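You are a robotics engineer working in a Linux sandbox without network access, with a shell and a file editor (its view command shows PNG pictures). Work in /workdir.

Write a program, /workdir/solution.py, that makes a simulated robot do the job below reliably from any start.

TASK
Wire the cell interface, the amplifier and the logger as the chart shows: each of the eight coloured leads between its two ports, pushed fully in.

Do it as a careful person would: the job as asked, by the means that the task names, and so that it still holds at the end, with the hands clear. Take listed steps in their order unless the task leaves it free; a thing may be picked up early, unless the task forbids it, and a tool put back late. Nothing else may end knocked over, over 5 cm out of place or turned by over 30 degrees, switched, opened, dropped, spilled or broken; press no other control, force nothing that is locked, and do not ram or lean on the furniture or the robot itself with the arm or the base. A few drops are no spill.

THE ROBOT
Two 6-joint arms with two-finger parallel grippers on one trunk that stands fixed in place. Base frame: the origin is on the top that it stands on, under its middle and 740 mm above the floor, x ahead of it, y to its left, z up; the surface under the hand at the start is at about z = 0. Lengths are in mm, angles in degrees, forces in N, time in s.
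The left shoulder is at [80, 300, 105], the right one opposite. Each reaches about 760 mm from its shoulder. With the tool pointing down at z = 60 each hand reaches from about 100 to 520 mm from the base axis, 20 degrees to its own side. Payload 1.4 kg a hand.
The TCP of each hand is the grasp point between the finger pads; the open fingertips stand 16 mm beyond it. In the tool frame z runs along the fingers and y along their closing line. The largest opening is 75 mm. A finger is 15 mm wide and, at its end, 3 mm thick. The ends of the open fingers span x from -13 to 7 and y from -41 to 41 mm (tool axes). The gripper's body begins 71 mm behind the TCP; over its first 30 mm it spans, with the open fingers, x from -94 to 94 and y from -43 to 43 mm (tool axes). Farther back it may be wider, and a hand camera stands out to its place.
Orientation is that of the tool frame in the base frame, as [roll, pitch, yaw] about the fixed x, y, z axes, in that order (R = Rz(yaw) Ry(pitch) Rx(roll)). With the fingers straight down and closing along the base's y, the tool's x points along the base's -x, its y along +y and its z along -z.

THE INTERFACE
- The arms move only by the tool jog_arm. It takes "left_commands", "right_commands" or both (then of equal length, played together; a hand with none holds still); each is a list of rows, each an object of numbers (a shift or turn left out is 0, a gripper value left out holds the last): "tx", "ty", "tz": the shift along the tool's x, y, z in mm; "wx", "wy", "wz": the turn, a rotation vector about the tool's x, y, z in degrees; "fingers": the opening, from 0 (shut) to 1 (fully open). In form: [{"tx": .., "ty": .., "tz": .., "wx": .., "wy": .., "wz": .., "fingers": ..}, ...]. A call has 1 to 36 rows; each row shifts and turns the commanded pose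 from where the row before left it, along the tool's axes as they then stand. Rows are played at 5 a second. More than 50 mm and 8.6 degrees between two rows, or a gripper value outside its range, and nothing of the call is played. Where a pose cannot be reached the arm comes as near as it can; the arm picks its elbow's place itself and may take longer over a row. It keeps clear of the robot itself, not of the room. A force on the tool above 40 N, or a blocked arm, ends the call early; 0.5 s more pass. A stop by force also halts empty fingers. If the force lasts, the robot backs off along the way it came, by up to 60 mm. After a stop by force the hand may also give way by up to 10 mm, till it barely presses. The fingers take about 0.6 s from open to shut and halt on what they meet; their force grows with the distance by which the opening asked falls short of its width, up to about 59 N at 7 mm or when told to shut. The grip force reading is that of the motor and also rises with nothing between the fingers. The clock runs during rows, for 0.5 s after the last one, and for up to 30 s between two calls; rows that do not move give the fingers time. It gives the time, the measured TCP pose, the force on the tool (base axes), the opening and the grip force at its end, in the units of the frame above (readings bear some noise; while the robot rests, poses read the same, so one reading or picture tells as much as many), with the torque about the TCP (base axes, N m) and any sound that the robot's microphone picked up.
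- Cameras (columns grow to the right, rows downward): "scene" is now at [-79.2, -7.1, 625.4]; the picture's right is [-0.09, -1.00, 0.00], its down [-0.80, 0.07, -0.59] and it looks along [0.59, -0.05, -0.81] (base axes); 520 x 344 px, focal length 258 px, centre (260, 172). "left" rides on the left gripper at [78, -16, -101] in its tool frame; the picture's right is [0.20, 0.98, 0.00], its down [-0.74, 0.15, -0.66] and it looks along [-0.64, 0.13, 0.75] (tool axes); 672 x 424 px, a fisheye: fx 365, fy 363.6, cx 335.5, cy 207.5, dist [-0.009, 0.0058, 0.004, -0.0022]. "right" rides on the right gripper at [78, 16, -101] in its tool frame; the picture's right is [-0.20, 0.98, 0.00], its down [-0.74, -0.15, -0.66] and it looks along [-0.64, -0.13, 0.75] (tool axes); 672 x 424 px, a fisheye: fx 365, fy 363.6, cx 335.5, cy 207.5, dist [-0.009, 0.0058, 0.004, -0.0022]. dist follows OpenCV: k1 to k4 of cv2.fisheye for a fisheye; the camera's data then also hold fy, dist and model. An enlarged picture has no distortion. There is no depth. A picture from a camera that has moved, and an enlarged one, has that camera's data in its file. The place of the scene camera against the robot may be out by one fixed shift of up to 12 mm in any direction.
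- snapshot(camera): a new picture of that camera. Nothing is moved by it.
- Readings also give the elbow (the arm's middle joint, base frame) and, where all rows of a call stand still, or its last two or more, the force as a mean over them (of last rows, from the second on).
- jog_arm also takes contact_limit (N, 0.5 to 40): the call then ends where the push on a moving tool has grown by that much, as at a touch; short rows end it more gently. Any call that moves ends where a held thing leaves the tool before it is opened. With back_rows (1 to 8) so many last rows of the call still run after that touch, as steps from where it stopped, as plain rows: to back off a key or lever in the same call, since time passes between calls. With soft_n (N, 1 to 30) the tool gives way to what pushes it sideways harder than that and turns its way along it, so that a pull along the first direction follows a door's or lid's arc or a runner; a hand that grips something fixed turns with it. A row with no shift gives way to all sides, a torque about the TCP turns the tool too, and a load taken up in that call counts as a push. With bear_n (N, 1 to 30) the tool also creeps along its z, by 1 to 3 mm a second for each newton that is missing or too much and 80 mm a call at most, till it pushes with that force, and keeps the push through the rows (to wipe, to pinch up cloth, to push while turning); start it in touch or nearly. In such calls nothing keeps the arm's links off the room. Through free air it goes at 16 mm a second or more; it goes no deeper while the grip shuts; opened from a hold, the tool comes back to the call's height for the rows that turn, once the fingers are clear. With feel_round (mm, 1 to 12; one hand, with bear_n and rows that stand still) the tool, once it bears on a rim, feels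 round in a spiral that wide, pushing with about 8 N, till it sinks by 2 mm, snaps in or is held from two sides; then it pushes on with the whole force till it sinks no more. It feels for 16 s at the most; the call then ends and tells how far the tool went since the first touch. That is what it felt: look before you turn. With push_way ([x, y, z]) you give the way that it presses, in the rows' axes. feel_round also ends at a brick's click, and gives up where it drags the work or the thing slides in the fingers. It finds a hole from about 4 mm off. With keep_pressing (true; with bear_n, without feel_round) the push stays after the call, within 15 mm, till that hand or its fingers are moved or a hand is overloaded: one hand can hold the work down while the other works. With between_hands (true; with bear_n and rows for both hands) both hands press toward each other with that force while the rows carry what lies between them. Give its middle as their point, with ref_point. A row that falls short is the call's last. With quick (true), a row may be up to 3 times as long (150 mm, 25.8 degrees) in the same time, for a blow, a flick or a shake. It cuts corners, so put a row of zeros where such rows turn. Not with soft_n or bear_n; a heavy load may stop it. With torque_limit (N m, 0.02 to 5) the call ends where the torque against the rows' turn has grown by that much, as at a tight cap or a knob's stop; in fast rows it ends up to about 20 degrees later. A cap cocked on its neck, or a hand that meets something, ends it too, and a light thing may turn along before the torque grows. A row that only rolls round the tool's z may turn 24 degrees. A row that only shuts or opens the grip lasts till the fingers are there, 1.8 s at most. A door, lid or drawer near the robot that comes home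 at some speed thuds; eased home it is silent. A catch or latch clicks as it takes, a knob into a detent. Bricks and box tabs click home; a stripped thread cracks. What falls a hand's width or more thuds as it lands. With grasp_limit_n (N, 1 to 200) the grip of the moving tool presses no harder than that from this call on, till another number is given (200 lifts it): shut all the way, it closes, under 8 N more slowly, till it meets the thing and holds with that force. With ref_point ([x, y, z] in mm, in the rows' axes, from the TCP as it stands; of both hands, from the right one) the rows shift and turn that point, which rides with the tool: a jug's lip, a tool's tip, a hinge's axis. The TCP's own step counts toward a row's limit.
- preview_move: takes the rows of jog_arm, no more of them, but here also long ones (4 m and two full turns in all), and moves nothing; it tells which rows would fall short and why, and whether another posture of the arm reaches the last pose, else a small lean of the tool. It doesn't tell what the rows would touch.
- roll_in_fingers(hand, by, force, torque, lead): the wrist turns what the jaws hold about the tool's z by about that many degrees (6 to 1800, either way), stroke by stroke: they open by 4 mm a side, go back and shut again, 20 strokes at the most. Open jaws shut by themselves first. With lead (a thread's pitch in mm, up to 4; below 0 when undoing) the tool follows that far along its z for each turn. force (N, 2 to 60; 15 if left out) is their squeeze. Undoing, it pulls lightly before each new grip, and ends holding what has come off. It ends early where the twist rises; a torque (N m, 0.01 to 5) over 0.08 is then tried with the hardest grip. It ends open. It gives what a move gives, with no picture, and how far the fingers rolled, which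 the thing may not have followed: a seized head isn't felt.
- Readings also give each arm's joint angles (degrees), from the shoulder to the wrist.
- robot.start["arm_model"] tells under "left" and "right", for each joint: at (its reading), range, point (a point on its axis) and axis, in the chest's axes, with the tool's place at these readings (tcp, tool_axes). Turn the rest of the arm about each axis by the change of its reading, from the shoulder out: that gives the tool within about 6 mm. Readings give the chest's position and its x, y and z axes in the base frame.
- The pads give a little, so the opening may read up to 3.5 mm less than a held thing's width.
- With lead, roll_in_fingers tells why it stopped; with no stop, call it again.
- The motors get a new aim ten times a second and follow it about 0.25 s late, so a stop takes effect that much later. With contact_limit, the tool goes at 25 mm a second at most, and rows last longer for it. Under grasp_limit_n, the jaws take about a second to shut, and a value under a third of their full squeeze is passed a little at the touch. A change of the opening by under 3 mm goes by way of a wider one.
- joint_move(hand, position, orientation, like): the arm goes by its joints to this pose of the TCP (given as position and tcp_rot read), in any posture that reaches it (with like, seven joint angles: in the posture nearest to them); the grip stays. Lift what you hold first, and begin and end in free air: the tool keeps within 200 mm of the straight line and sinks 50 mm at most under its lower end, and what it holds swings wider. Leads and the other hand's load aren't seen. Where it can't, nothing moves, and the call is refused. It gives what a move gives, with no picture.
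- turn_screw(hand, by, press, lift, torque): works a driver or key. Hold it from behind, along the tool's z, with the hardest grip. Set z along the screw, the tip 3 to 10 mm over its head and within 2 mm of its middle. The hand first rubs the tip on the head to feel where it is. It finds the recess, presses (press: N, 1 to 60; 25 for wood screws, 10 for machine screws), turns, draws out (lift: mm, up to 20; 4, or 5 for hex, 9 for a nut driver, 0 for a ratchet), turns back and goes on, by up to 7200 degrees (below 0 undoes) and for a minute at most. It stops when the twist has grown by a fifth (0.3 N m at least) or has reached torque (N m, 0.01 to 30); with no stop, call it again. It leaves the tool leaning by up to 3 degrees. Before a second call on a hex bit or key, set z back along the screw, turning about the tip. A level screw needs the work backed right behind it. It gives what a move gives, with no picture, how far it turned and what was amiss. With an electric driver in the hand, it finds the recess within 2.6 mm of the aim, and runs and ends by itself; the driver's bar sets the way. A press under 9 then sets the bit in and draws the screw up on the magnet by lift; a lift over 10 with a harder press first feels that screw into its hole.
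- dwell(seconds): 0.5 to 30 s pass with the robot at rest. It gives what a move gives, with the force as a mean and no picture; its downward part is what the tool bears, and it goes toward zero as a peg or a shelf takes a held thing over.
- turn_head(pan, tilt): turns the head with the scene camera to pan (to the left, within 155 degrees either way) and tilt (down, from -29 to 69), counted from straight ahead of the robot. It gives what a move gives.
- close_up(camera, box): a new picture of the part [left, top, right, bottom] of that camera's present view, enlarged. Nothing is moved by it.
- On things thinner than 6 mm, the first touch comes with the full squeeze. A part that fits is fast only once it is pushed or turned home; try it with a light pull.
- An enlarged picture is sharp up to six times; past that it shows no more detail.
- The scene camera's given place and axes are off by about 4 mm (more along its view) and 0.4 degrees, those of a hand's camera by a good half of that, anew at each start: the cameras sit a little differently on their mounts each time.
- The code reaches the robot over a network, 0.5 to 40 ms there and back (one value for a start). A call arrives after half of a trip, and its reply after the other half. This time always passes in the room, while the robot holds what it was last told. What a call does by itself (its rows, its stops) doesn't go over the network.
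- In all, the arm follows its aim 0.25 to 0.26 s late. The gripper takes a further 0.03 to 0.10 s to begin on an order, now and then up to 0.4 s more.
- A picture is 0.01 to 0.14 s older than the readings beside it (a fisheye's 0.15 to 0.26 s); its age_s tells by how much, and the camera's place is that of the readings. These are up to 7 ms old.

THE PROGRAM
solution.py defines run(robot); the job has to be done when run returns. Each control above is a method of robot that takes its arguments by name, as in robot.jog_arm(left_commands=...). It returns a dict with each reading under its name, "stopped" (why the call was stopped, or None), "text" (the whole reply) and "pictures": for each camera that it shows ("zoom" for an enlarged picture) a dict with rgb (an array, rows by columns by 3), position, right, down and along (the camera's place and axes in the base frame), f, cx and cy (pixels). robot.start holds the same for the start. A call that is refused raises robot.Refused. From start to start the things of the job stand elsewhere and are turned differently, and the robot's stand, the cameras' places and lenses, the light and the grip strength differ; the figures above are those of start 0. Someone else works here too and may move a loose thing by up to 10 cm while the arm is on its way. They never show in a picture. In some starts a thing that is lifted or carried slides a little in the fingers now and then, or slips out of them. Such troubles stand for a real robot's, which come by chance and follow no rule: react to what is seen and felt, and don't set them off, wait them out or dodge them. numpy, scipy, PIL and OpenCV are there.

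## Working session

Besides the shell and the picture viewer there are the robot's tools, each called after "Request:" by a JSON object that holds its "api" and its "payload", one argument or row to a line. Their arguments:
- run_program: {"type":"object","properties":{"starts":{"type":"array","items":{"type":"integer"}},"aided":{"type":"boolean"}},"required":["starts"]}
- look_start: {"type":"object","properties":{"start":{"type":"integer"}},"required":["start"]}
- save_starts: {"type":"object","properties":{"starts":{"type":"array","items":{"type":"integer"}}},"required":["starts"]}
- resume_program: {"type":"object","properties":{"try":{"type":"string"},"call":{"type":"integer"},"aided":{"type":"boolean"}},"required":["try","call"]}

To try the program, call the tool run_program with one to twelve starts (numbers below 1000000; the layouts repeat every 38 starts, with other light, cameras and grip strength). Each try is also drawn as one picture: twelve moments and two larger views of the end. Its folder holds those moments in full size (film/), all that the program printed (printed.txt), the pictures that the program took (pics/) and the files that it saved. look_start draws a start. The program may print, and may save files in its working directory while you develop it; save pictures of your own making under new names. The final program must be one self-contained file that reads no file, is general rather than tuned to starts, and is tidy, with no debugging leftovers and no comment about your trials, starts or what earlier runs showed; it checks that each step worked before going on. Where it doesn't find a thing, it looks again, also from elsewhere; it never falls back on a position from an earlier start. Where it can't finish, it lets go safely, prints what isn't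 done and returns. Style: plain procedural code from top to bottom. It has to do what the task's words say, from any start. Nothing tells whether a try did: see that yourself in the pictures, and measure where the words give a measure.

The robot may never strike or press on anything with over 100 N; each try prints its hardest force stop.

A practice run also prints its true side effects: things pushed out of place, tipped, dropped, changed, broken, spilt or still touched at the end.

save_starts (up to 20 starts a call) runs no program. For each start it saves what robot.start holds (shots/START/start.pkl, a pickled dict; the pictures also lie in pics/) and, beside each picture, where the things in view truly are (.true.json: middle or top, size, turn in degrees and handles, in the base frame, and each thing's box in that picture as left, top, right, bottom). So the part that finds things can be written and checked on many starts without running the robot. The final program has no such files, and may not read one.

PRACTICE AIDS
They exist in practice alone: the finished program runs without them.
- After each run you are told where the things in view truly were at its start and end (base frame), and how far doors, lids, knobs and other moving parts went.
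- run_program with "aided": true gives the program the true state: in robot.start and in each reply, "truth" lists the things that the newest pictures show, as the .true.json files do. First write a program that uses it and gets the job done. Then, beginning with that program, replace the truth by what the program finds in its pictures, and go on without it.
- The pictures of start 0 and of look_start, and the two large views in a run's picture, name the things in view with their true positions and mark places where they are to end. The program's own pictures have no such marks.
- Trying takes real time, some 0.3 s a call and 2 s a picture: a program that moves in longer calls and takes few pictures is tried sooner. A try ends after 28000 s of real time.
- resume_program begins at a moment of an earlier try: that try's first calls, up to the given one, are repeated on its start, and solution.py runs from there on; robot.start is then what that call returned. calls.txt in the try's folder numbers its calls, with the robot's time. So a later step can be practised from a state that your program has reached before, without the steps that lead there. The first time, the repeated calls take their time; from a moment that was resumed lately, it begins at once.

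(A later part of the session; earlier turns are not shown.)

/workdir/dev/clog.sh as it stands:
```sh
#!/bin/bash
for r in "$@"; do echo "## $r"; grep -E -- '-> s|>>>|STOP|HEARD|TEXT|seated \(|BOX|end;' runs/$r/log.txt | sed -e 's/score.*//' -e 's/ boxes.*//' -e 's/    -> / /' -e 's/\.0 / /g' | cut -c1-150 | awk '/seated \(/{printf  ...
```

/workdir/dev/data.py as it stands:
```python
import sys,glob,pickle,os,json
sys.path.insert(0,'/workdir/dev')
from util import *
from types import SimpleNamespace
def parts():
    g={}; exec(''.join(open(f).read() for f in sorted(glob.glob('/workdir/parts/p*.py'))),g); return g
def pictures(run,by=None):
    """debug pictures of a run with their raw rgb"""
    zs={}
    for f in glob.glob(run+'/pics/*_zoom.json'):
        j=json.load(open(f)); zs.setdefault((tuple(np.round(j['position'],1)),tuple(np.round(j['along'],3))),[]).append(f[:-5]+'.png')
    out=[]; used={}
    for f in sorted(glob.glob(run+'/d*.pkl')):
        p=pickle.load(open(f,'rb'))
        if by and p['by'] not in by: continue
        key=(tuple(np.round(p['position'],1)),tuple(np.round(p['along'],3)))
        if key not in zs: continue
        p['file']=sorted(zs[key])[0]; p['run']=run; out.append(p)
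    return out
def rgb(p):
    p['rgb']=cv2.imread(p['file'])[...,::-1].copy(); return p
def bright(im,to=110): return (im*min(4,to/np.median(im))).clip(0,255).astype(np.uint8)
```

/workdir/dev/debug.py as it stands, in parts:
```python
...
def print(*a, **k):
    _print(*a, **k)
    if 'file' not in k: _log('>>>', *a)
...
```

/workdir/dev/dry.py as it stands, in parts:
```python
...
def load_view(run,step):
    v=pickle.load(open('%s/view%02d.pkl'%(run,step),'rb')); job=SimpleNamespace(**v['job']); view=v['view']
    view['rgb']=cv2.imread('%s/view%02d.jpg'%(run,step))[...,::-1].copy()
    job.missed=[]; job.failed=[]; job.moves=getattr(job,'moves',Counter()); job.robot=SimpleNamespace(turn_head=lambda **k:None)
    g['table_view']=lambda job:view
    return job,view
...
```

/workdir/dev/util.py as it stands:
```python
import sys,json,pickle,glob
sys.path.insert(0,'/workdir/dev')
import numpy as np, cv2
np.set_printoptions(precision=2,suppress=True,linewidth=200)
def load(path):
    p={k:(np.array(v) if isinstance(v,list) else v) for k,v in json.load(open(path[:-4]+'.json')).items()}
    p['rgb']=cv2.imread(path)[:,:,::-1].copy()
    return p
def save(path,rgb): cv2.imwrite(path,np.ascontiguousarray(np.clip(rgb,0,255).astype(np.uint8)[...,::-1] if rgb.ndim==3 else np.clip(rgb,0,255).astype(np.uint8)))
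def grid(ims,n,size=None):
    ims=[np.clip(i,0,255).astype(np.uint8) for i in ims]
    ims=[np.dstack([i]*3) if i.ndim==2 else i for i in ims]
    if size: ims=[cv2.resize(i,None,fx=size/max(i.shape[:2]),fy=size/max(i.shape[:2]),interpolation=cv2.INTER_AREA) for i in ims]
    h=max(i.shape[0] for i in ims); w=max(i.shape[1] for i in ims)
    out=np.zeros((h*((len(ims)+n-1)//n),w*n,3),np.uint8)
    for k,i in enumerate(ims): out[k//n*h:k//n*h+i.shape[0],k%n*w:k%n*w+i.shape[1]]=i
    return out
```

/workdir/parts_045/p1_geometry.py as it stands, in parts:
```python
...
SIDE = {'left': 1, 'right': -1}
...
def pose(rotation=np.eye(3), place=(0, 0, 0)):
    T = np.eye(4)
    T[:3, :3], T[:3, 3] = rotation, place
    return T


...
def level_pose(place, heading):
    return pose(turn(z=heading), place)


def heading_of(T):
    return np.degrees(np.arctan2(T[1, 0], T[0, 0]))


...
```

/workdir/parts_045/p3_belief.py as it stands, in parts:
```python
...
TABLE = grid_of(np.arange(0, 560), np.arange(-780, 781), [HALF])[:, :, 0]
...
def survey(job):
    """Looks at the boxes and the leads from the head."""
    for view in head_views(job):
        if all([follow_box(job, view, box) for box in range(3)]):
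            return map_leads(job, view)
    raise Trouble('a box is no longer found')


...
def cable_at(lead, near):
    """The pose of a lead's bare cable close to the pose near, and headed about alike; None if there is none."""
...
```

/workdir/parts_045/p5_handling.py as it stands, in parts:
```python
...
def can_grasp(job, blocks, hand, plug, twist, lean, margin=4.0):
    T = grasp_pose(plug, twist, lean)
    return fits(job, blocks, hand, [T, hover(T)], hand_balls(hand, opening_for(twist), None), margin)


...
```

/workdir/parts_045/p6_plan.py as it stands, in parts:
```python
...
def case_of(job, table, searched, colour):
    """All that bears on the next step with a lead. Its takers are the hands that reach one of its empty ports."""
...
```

```bash
cd /workdir; dev/clog.sh 045_start94 045_start75 | cut -c1-150; tail -5 runs/045_start94/log.txt | cut -c1-250; cat dev/mtops.py; cat dev/dry.py
```

```text
## 045_start94

[40 t48] s2 blue [ 348. -584.] -93 right grasp 12 42 cost 2288 port (1, 5) land 209 -3 81 cpu 3.2 =>13.05
[83 t112] s3 blue [222. -13.] 81 right grasp 0 42 cost 6 port (0, 4)  cpu 0.7 =>13.40
[120 t157] s4 black [ 336. -654.] -84 right grasp 0 42 cost 2401 port (1, 7) land 353 -564 -49 cpu 2.9 =>13.64
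[159 t215] s5 black [ 340. -567.] -51 right grasp 0 42 cost 1 port (2, 1)  cpu 0.6 =>13.47
[197 t262] s6 red [412. 250.] 81 left grasp 0 4 cost 2418 MOVE to [177.6 -44.8] -105 land 270 300 75 cpu 1.7
[224 t314] s7 purple [240. 268.] 87 right grasp 0 42 cost 2824 port (1, 4) land 244 37 73 cpu 1.2 =>12.92
[263 t369] s8 purple [264.  26.] 63 right grasp 0 42 cost 1 port (0, 5)  cpu 0.7 =>12.92
[304 t415] s9 green [ 213. -586.] -90 right grasp 0 42 cost 2937 port (1, 2) land 245 101 73 cpu 1.1 =>13.02
[343 t474] s10 green [262.  95.] 69 right grasp 0 42 cost 1 port (0, 3)  cpu 0.7 =>13.72
[383 t520] s11 orange [ 158. -453.] -105 right grasp 0 42 cost 2970 port (1, 0) land 245 165 73 cpu 1.8 =>13.35
[422 t580] s12 orange [284. 153.] 63 right grasp 0 42 cost 1 port (0, 1)  cpu 1.3 =>13.58
[465 t629] s13 white [179. 180.] 84 right grasp 0 42 cost 3183 port (1, 6) land 280 -542 -65 cpu 0.8 =>12.99
[507 t690] s14 yellow [140. 202.] 84 right grasp 0 42 cost 3480 port (1, 3) land 152 38 93 cpu 2.2 =>12.96
[547 t750] s15 yellow [152.  32.] 96 right grasp 0 42 cost 1 port (0, 2)  cpu 1.8 =>12.97
[621 t875] >>> not done, or not seen to be fully in: red, white
[621 t875] end; real 1125 s, cpu 109 s
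## 045_start75

[44 t51] s2 blue [ 386. -489.] -90 right grasp 12 42 cost 2170 port (1, 5) land 245 58 77 cpu 1.5 =>13.53
[81 t106] s3 blue [265.  44.] 84 right grasp 0 42 cost 1 port (0, 4)  cpu 0.8 =>13.46
[118 t151] s4 red [372. 358.] 84 left grasp 0 42 cost 2247 port (1, 1) land 300 192 65 cpu 2.8 =>13.40
[159 t210] s5 red [309. 187.] 66 left grasp 0 42 cost 0 port (0, 0)  cpu 1.2 =>13.60
[196 t254] s6 orange [ 318. -538.] -84 right grasp 0 42 cost 2481 port (1, 0) land 299 -293 -65 cpu 3.1 =>13.52
[233 t308] s7 orange [ 306. -282.] -63 right grasp 0 42 cost 1 port (0, 1)  cpu 1.4 =>13.33
[276 t361] s8 green [ 248. -228.] 84 right grasp 0 42 cost 2838 port (1, 2) land 243 -351 -77 cpu 3.5 =>13.45
[313 t417] s9 green [ 241. -366.] -84 right grasp 0 42 cost 0 port (0, 3)  cpu 0.6 =>13.61
[350 t465] s10 white [292. 342.] 81 left grasp 0 42 cost 2932 MOVE to [177.6 -94.8] -105 land 270 250 75 cpu 2.4
[377 t514] s11 white [252. 250.] 75 right grasp 0 42 cost 3047 port (1, 6) land 224 -474 -81 cpu 1.7 =>13.11
[418 t574] s12 white [ 188. -458.] -93 right grasp 0 42 cost 0 port (2, 0)  cpu 0.9 =>12.96
[461 t625] s13 purple [186. -34.] -87 left grasp 0 42 cost 3128 port (0, 5) land 297 286 65 cpu 2.3 =>12.86
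[499 t680] s14 purple [312. 296.] 66 left grasp 0 42 cost 1 port (1, 4)  cpu 0.9 =>13.07
[539 t731] s15 yellow [214. 268.] 69 right grasp 0 42 cost 3202 port (1, 3) land 204 111 85 cpu 2.3 =>13.53
[577 t788] s16 yellow [238. 124.] 84 right grasp 0 42 cost 1 port (0, 2)  cpu 1.1 =>13.24
[643 t897] >>> not done, or not seen to be fully in: black
[643 t897] end; real 1185 s, cpu 115 s
[616 t862] == step 16 seated 13 plugs whi(346,-307,15|1.35)
[618 t866] == step 16 seated 13 plugs 
[620 t869] == step 16 seated 13 plugs 
[621 t875] >>> not done, or not seen to be fully in: red, white
[621 t875] end; real 1125 s, cpu 109 s boxes [ 362.   135.3    3.5  394.   -92.    -0.7  390.2 -377.2   -0.4]
# usage: mtops.py cols run:step ...   top views of several runs, centred on the rack
import sys,glob,cv2,pickle
sys.path.insert(0,'/workdir/dev')
from util import *
ims=[]
for a in sys.argv[2:]:
    d,s=a.split(':'); d='/workdir/runs/'+d
    wall=int(pickle.load(open(d+'/view%02d.pkl'%max(2,int(s)),'rb'))['job']['wall'])
    im=cv2.imread(glob.glob(d+'/d*_s%02d_top.jpg'%int(s))[0])[60:,max(0,780-wall-1180):780-wall,::-1].copy()
    cv2.putText(im,a[4:],(5,25),0,0.9,(255,255,0),2); ims.append(im)
g=grid(ims,int(sys.argv[1])); k=min(1,1600/g.shape[1])
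save('/workdir/tmp/a.jpg',cv2.resize(g,None,fx=k,fy=k,interpolation=cv2.INTER_AREA))
# usage: dry.py run:step ...   plans a step on a saved view and draws it
import sys; sys.path.insert(0,'/workdir/dev')
from data import *
import time
g=parts(); globals().update(g)
def load_view(run,step):
    v=pickle.load(open('%s/view%02d.pkl'%(run,step),'rb')); job=SimpleNamespace(**v['job']); view=v['view']
    view['rgb']=cv2.imread('%s/view%02d.jpg'%(run,step))[...,::-1].copy()
    job.missed=[]; job.failed=[]; job.moves=getattr(job,'moves',Counter()); job.robot=SimpleNamespace(turn_head=lambda **k:None)
    g['table_view']=lambda job:view
    return job,view
if __name__=='__main__':
  ims=[]
  for a in sys.argv[1:]:
    run,step=a.split(':'); job,view=load_view('runs/'+run,int(step))
    t=time.process_time(); table=g['survey'](job); t1=time.process_time(); s=choose_step(job,table,table); t2=time.process_time()
    im=bright(sample(view['rgb'],pixels(view,TABLE))).copy()
    px=lambda p:(int(p[1]+780),int(p[0]))
    if s:
        print(a,s.thing.colour,s.thing.pose[:2,3].round(),round(heading_of(s.thing.pose)),s.hand,s.grasp,'cost %.0f'%s.cost,s.port,s.pick.__name__,s.low,s.goal[:2,3].round(),s.landing is not None and (s.landing[:2,3].round(),round(heading_of(s.landing))),'cpu %.1f %.1f'%(t1-t,t2-t1))
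        T=grasp_pose(s.thing.pose,*s.grasp); job.grip[s.hand]=grip_after(s.thing.pose,s.grasp[0],T)
        g['where']=lambda job,hand:hover(T); job.reply={s.hand+'_gripper_width':13}
        def fake(job,hand,aims,*a,**k):
            P=[apply(true_pose(job.belief,hand,A)@job.grip[hand],BEND) for A in aims]
            print('   rows',len(P),'cpu %.1f'%(time.process_time()-t2),'z',' '.join('%.0f'%p[2] for p in P[::5]))
            for p in P: cv2.circle(im,px(p),max(1,int(p[2]/70)),(0,255,255),1)
        g['play']=fake
        try: s.low or bring(job,s.hand,s.goal,far_end_of(s.case,s.thing),s.landing)
        except Trouble as e: print('   ',e)
        for P,c in ((s.thing.pose,(255,255,0)),(s.landing,(255,0,255)),(s.goal,(0,255,0))):
            if P is not None: cv2.arrowedLine(im,px(apply(P,[TAIL,0,0])),px(apply(P,[TIP,0,0])),c,3)
    else: print(a,'no step')
    im=im[::-1,::-1][40:,100:-200].copy(); cv2.putText(im,a,(5,25),0,0.9,(255,255,0),2); ims.append(im)
  G=grid(ims,2); k=min(1,1600/G.shape[1]); save('tmp/a.jpg',cv2.resize(G,None,fx=k,fy=k,interpolation=cv2.INTER_AREA))
```

```bash
cd /workdir && grep "== step" runs/045_start94/log.txt | tail -14 | cut -c1-200; grep "== step" runs/045_start75/log.txt | cut -c1-220; ls runs/045_start94/*top.jpg runs/045_start75/*top.jpg | xargs -n1 basename | xargs; python dev/mtops.py 2 045_start94:6 045_start94:7 045_start94:13 045_start94:14 045_start94:16 045_start75:2 045_start75:10 045_start75:17
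```

```text
[593 t812] == step 16 seated 13 plugs 
[595 t816] == step 16 seated 13 plugs 
[597 t820] == step 16 seated 13 plugs 
[599 t825] == step 16 seated 13 plugs 
[601 t828] == step 16 seated 13 plugs 
[603 t831] == step 16 seated 13 plugs 
[605 t834] == step 16 seated 13 plugs 
[608 t846] == step 16 seated 13 plugs 
[610 t849] == step 16 seated 13 plugs red(111,-174,-57|2.27)
[612 t854] == step 16 seated 13 plugs 
[614 t859] == step 16 seated 13 plugs 
[616 t862] == step 16 seated 13 plugs whi(346,-307,15|1.35)
[618 t866] == step 16 seated 13 plugs 
[620 t869] == step 16 seated 13 plugs 
[44 t51] == step 2 seated 0 plugs blu(386,-489,-90|2.07) blu(384,-132,90|2.06)
[81 t106] == step 3 seated 1 plugs blu(265,44,84|2.14)
[118 t151] == step 4 seated 2 plugs bla(398,-340,-75|1.91) bla(398,31,72|1.91) red(372,358,84|2.06) red(340,3,-87|1.60)
[159 t210] == step 5 seated 3 plugs red(309,187,66|2.11)
[196 t254] == step 6 seated 4 plugs bla(398,32,75|1.93) bla(398,-340,-75|1.88) ora(318,-538,-84|2.10) ora(294,-183,93|2.08)
[233 t308] == step 7 seated 5 plugs ora(306,-282,-63|2.15)
[276 t361] == step 8 seated 6 plugs bla(397,31,72|1.92) bla(394,-338,-96|1.69) whi(290,-14,-87|1.93) whi(292,342,81|1.76) gre(220,-581,-93|2.10) gre(248,-228,84|2.09)
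[313 t417] == step 9 seated 7 plugs gre(241,-366,-84|2.11)
[350 t465] == step 10 seated 8 plugs bla(397,32,72|1.90) bla(396,-338,-75|1.88) whi(291,-14,-87|1.89) whi(292,342,81|1.80)
[377 t514] == step 11 seated 8 plugs bla(397,32,72|1.94) bla(393,-338,-96|1.72) whi(180,-94,-111|2.10) whi(252,250,75|1.84)
[418 t574] == step 12 seated 9 plugs whi(188,-458,-93|2.00)
[461 t625] == step 13 seated 10 plugs bla(396,31,72|1.85) bla(390,-321,-93|1.43) pur(168,320,90|2.16) pur(186,-34,-87|2.12)
[499 t680] == step 14 seated 11 plugs pur(312,296,66|2.11)
[539 t731] == step 15 seated 12 plugs bla(396,32,75|1.47) bla(394,-321,-81|1.44) yel(114,-73,-102|2.19) yel(214,268,69|2.16)
[577 t788] == step 16 seated 13 plugs yel(238,124,84|2.10)
[613 t831] == step 17 seated 14 plugs bla(396,32,75|1.49) bla(394,-320,-81|1.45)
[615 t840] == step 17 seated 14 plugs 
[617 t843] == step 17 seated 14 plugs 
[619 t847] == step 17 seated 14 plugs 
[621 t851] == step 17 seated 14 plugs 
[623 t854] == step 17 seated 14 plugs 
[625 t857] == step 17 seated 14 plugs 
[627 t859] == step 17 seated 14 plugs 
[630 t871] == step 17 seated 14 plugs 
[632 t874] == step 17 seated 14 plugs 
[634 t878] == step 17 seated 14 plugs 
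[636 t883] == step 17 seated 14 plugs 
[638 t885] == step 17 seated 14 plugs bla(390,-322,-99|1.36)
[640 t888] == step 17 seated 14 plugs 
[642 t891] == step 17 seated 14 plugs 
d0003_s01_top.jpg d0012_s02_top.jpg d0018_s03_top.jpg d0024_s04_top.jpg d0031_s05_top.jpg d0037_s06_top.jpg d0043_s07_top.jpg d0051_s08_top.jpg d0057_s09_top.jpg d0063_s10_top.jpg d0065_s11_top.jpg d0072_s12_top.jpg d0080_s13_top.jpg d0086_s14_top.jpg d0093_s15_top.jpg d0099_s16_top.jpg d0105_s17_top.jpg d0003_s01_top.jpg d0010_s02_top.jpg d0017_s03_top.jpg d0023_s04_top.jpg d0029_s05_top.jpg d0035_s06_top.jpg d0037_s07_top.jpg d0043_s08_top.jpg d0050_s09_top.jpg d0056_s10_top.jpg d0063_s11_top.jpg d0069_s12_top.jpg d0077_s13_top.jpg d0084_s14_top.jpg d0090_s15_top.jpg d0098_s16_top.jpg
```

View /workdir/tmp/a.jpg

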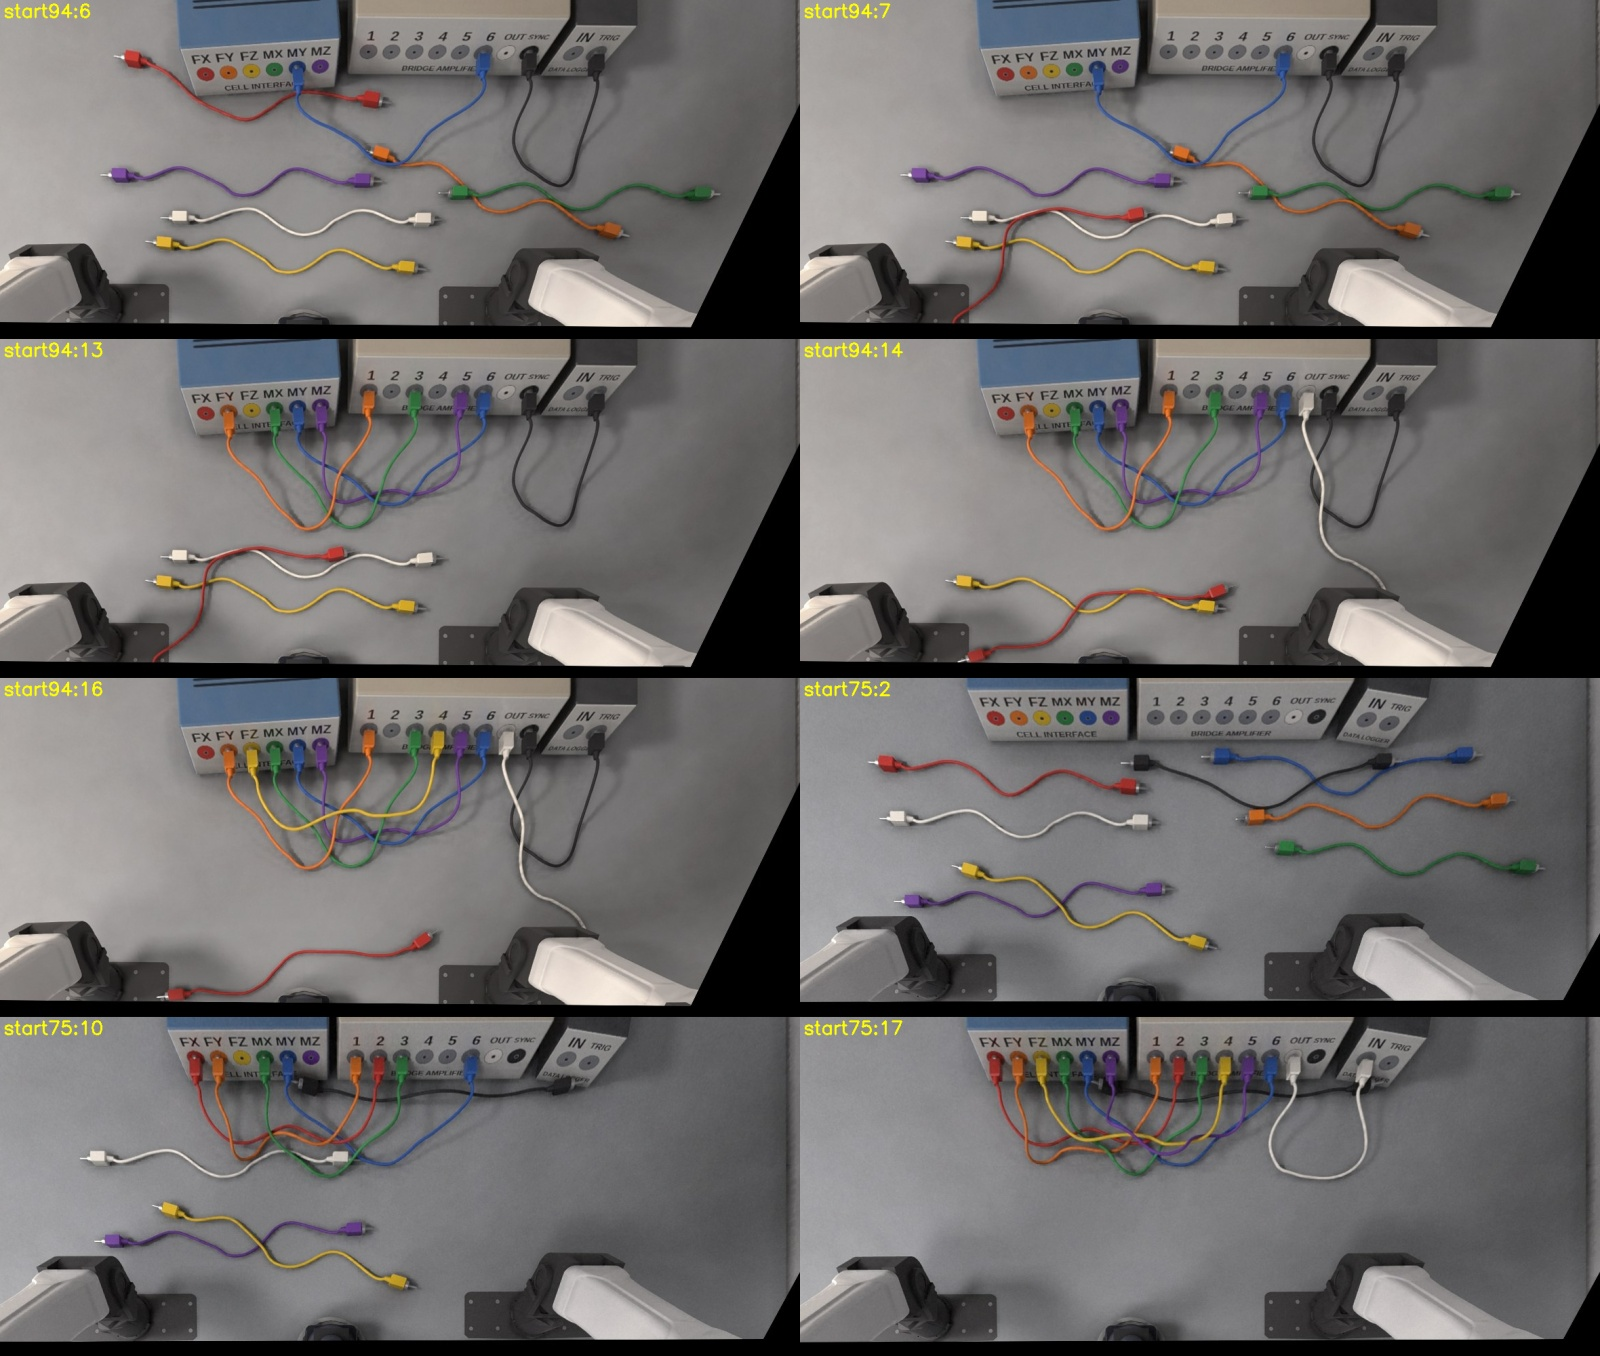

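```bash
cd /workdir && python dev/dry.py 045_start94:6 045_start94:13 && cat > tmp/dr.py <<'E'
import sys; sys.path.insert(0,'/workdir/dev')
from dry import *
job,view=load_view('runs/045_start94',14); table=survey(job); case=case_of(job,table,table,'white')
print(case.anchor, [p.pose[:2,3] for p in case.plugs])
points=TABLE[case.lead>0]; d=np.linalg.norm(points-case.anchor,axis=1); print(np.sort(d)[[0,-1]], points[d.argmax()])
far=points[d.argmax()]
for p in points[d.argsort()[::40]]:
    away=np.degrees(np.arctan2(*(far-p)[1::-1])); c=cable_at(case.lead,level_pose(p,away))
    if c is None: print(p,None); continue
    print(p,round(np.linalg.norm(p-case.anchor)),round(heading_of(c)),[(h,[(tw+b,l) for tw in (0,28,-28,50,-50) for l in (42,22,4,-15) for b in (0,180) if can_grasp(job,case.blocks,h,c,tw+b,l)]) for h in SIDE])
E
python tmp/dr.py
```

```text
045_start94:6 red [412. 250.] 81 left (0, 4) cost 2420 None pick_plug False [178. -45.] (array([270., 300.]), 75) cpu 1.2 2.2
   rows 1 cpu 0.1 z 71
   rows 89 cpu 0.4 z 75 101 154 230 275 294 388 431 418 417 417 395 344 318 272 205 124 77
045_start94:13 white [179. 180.] 84 right (0, 42) cost 3183 (1, 6) pick_plug False [ 344. -283.] (array([ 280., -542.]), -65) cpu 1.1 0.6
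   rows 1 cpu 0.1 z 71
   rows 79 cpu 0.3 z 89 182 252 290 355 413 416 416 417 417 395 345 313 266 192 112
[ 326.77 -283.33   41.  ] []
[ 40.44 189.64] [ 166. -378.    7.]
[ 334. -304.    7.] 40 -157 [('left', []), ('right', [])]
[ 328. -308.    7.] 42 -157 [('left', []), ('right', [(152, 42)])]
[ 332. -309.    7.] 43 -157 [('left', []), ('right', [])]
[ 345. -304.    7.] 44 -160 [('left', []), ('right', [])]
[ 318. -311.    7.] 45 -158 [('left', []), ('right', [(180, 42), (28, -15), (152, 42), (152, 22), (130, 42)])]
[ 321. -314.    7.] 46 -157 [('left', []), ('right', [(180, 42), (152, 42)])]
[ 356. -300.    7.] 48 -164 [('left', []), ('right', [])]
[ 360. -298.    7.] 50 -166 [('left', []), ('right', [])]
[ 363. -298.    7.] 52 -168 [('left', []), ('right', [])]
[ 304. -319.    7.] 54 -160 [('left', []), ('right', [(180, 42), (180, 22), (208, 42), (208, 22), (28, -15), (152, 42), (152, 22), (230, 42), (230, 22), (50, 4), (50, -15), (130, 42), (130, 22)])]
[ 300. -320.    7.] 57 -162 [('left', []), ('right', [(180, 42), (180, 22), (208, 42), (208, 22), (28, -15), (152, 42), (152, 22), (230, 42), (230, 22), (50, 4), (50, -15), (130, 42), (130, 22)])]
[ 374. -296.    7.] 60 -178 [('left', []), ('right', [])]
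[ 378. -296.    7.] 63 -179 [('left', []), ('right', [])]
[ 286. -323.    7.] 66 -172 [('left', []), ('right', [(180, 42), (180, 22), (180, 4), (208, 42), (208, 22), (208, 4), (152, 42), (152, 22), (152, 4), (230, 42), (230, 22), (50, 4), (230, 4), (50, -15), (130, 42), (130, 22), (130, 4)])]
[ 281. -326.    7.] 71 -176 [('left', []), ('right', [(180, 22), (180, 4), (208, 42), (208, 22), (208, 4), (152, 42), (152, 22), (152, 4), (230, 42), (230, 22), (230, 4), (50, -15), (130, 42), (130, 22), (130, 4)])]
[ 273. -326.    7.] 77 178 [('left', []), ('right', [(180, 22), (180, 4), (208, 42), (208, 22), (208, 4), (152, 42), (152, 22), (152, 4), (230, 42), (230, 22), (230, 4), (50, -15), (130, 42), (130, 22), (130, 4), (-50, -15), (130, -15)])]
[ 264. -325.    7.] 83 175 [('left', []), ('right', [(180, 4), (208, 22), (208, 4), (152, 42), (152, 22), (152, 4), (152, -15), (230, 42), (230, 22), (230, 4), (50, -15), (130, 42), (130, 22), (130, 4), (-50, -15), (130, -15)])]
[ 253. -321.    7.] 90 173 [('left', []), ('right', [(180, 4), (208, 4), (152, 42), (152, 22), (152, 4), (152, -15), (230, 42), (230, 22), (230, 4), (50, -15), (130, 42), (130, 22), (130, 4), (-50, -15), (130, -15)])]
[ 246. -324.    7.] 97 174 [('left', []), ('right', [(180, 4), (208, 4), (152, 22), (152, 4), (152, -15), (230, 22), (230, 4), (50, -15), (130, 42), (130, 22), (130, 4), (-50, -15), (130, -15)])]
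[ 235. -319.    7.] 104 179 [('left', []), ('right', [(180, -15), (208, 4), (152, 4), (152, -15), (230, 22), (230, 4), (50, -15), (230, -15), (130, 42), (130, 22), (130, 4), (-50, -15), (130, -15)])]
[ 228. -323.    7.] 112 -177 [('left', []), ('right', [(180, -15), (208, 4), (208, -15), (152, 4), (152, -15), (230, 22), (50, 4), (230, 4), (50, -15), (230, -15), (130, 42), (130, 22), (130, 4), (130, -15)])]
[ 219. -324.    7.] 120 -171 [('left', []), ('right', [(180, -15), (208, 22), (208, -15), (152, -15), (230, 42), (230, 22), (50, 4), (230, 4), (50, -15), (230, -15), (130, 22), (130, 4), (130, -15)])]
[ 209. -323.    7.] 129 -163 [('left', []), ('right', [(180, -15), (208, 22), (208, 4), (208, -15), (152, -15), (230, 42), (230, 22), (50, 4), (230, 4), (50, -15), (230, -15), (130, 4), (130, -15)])]
[ 201. -327.    7.] 137 -154 [('left', []), ('right', [(180, -15), (208, 22), (28, 4), (208, 4), (28, -15), (208, -15), (152, -15), (50, 22), (230, 22), (50, 4), (230, 4), (50, -15), (230, -15), (130, -15)])]
[ 193. -331.    7.] 146 -145 [('left', []), ('right', [(208, 22), (28, 4), (208, 4), (28, -15), (208, -15), (50, 22), (230, 22), (50, 4), (230, 4), (50, -15), (230, -15)])]
[ 187. -339.    7.] 154 -136 [('left', []), ('right', [(180, 4), (28, 22), (208, 22), (28, 4), (208, 4), (28, -15), (208, -15), (50, 22), (50, 4), (230, 4), (50, -15), (230, -15)])]
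[ 181. -347.    7.] 163 -126 [('left', []), ('right', [(180, 4), (180, -15), (28, 22), (208, 22), (28, 4), (208, 4), (28, -15), (208, -15), (50, 4), (50, -15)])]
[ 175. -357.    7.] 172 -113 [('left', []), ('right', [(0, 22), (180, 22), (0, 4), (180, 4), (0, -15), (180, -15), (28, 4), (28, -15), (152, 4), (50, 4), (50, -15)])]
[ 169. -373.    7.] 185 -112 [('left', []), ('right', [(0, 22), (180, 22), (0, 4), (180, 4), (0, -15), (180, -15), (28, 4), (28, -15), (152, 4), (152, -15), (50, -15)])]
```

View /workdir/tmp/a.jpg

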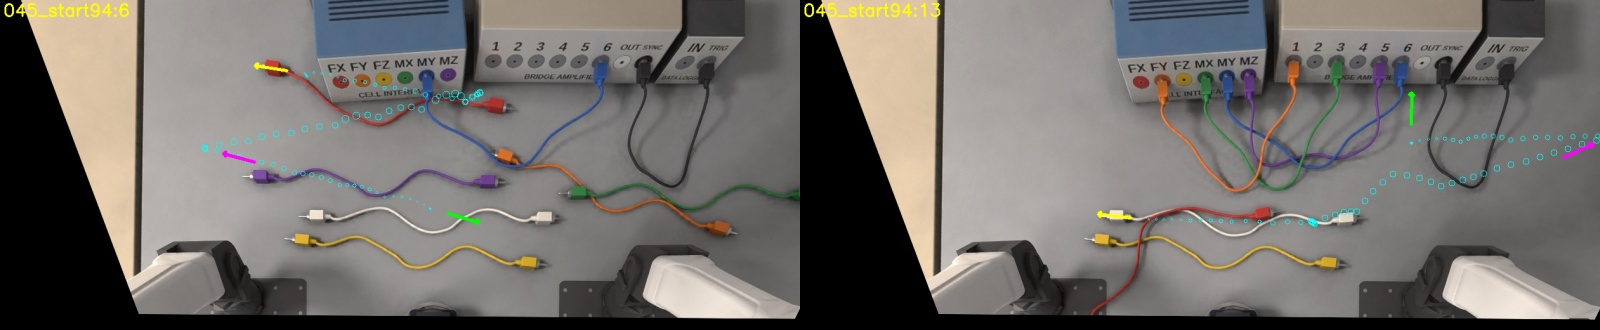

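```bash
cd /workdir && cat dev/land3.py; cat dev/land2.py | head -50
```

```text
import sys,re,glob,pickle,numpy as np
sys.path.insert(0,'/workdir/dev')
from data import *
g=parts(); globals().update(g)
rows=[]
for pat in sys.argv[1:]:
  for f in sorted(glob.glob('runs/%s/log.txt'%pat)):
    L=[l for l in open(f) if '-> s' in l or '>>>' in l]
    for a,b in zip(L,L[1:]):
        m=re.search(r'-> s(\d+) (\w+) \[ *([-\d.]+) +([-\d.]+)\] (-?\d+) (left|right).*port (\(.*?\)) land (-?\d+) (-?\d+) (-?\d+)',a); n=re.search(r'-> s(\d+) (\w+) \[ *([-\d.]+) +([-\d.]+)\] (-?\d+)',b)
        if m and n and m[2]==n[2]:
            job=SimpleNamespace(**pickle.load(open(f[:-7]+'view%02d.pkl'%int(m[1]),'rb'))['job'])
            piv=apply(seat_pose(job,eval(m[7])),BEND)[:2]; P=np.array([int(m[8]),int(m[9])])-piv; A=np.array([float(n[3]),float(n[4])])-piv
            s=np.sign(int(m[10])); way=lambda v:(s*np.degrees(np.arctan2(v[1],v[0])))%360
            rows.append((np.hypot(*P),way(P),abs(int(m[10])),np.hypot(*A),way(A),s*int(n[5]),s*SIDE[m[6]],s*(piv[1]-300*SIDE[m[6]]),s*(float(m[4])-piv[1]),s*int(m[5])))
R=np.array(rows); np.set_printoptions(precision=0,suppress=True,linewidth=200)
for d in (225,255,285):
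    for lo,hi in ((80,100),(100,115),(115,129),(129,145)):
        k=(abs(R[:,0]-d)<10)&(R[:,1]>lo)&(R[:,1]<=hi)
        if k.sum(): print(d,lo,hi,k.sum(),'dist',np.percentile(R[k,3],[0,10,50,90,100]),'way err',np.percentile(R[k,4]-R[k,1],[0,10,50,90,100]),'head err',np.percentile(R[k,5]-R[k,2],[0,10,50,90,100]))
for name,k in (('same heading',R[:,9]>0),('opposite',R[:,9]<0)):
    print(name,k.sum(),'dist err',np.percentile(R[k,3]-R[k,0],[0,10,50,90,100]),'way',np.percentile(R[k,4]-R[k,1],[0,10,50,90,100]))
for lo,hi in ((-500,-200),(-200,-80),(-80,50),(50,200),(200,600)):
    k=(R[:,7]>lo)&(R[:,7]<=hi)
    if k.sum(): print('pivot beyond base',lo,hi,k.sum(),'dist err',np.percentile(R[k,3]-R[k,0],[0,10,50,90,100]),'way',np.percentile(R[k,4]-R[k,1],[0,10,50,90,100]))
# landing errors along and across the planned heading
import sys,re,glob,numpy as np
rows=[]
for pat in sys.argv[1:]:
  for f in sorted(glob.glob('runs/%s/log.txt'%pat)):
    L=[l for l in open(f) if '-> s' in l or '>>>' in l or 'bring pivot' in l]
    L=[l for l in L if 'bring' not in l]
    for a,b in zip(L,L[1:]):
        m=re.search(r'-> s(\d+) (\w+) \[ *([-\d.]+) +([-\d.]+)\] (-?\d+) (left|right).*port (\(.*?\)) land (-?\d+) (-?\d+) (-?\d+)',a); n=re.search(r'-> s(\d+) (\w+) \[ *([-\d.]+) +([-\d.]+)\] (-?\d+)',b)
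        if m and n and m[2]==n[2]:
            h=np.radians(int(m[10])); d=np.array([float(n[3])-int(m[8]),float(n[4])-int(m[9])])
            rows.append((f[5:-8],m[1],m[2],m[6],np.sign(h),d@[np.cos(h),np.sin(h)],np.sign(h)*d@[-np.sin(h),np.cos(h)],np.sign(h)*((int(n[5])-int(m[10])+180)%360-180),abs(int(m[10]))))
for hand in ('left','right'):
  for s in (1,-1):
    A=np.array([r[5:8] for r in rows if r[3]==hand and r[4]==s])
    if len(A): print(hand,s,len(A),'along',np.percentile(A[:,0],[0,10,50,90,100]).round(),'toward robot',np.percentile(A[:,1],[0,10,50,90,100]).round(),'turn',np.percentile(A[:,2],[0,10,50,90,100]).round())
for c in ('red','orange','yellow','green','blue','purple','white','black'):
    A=np.array([r[5:8] for r in rows if r[2]==c]); print(c,len(A),np.percentile(A,[10,50,90],axis=0).T.round().tolist())
```

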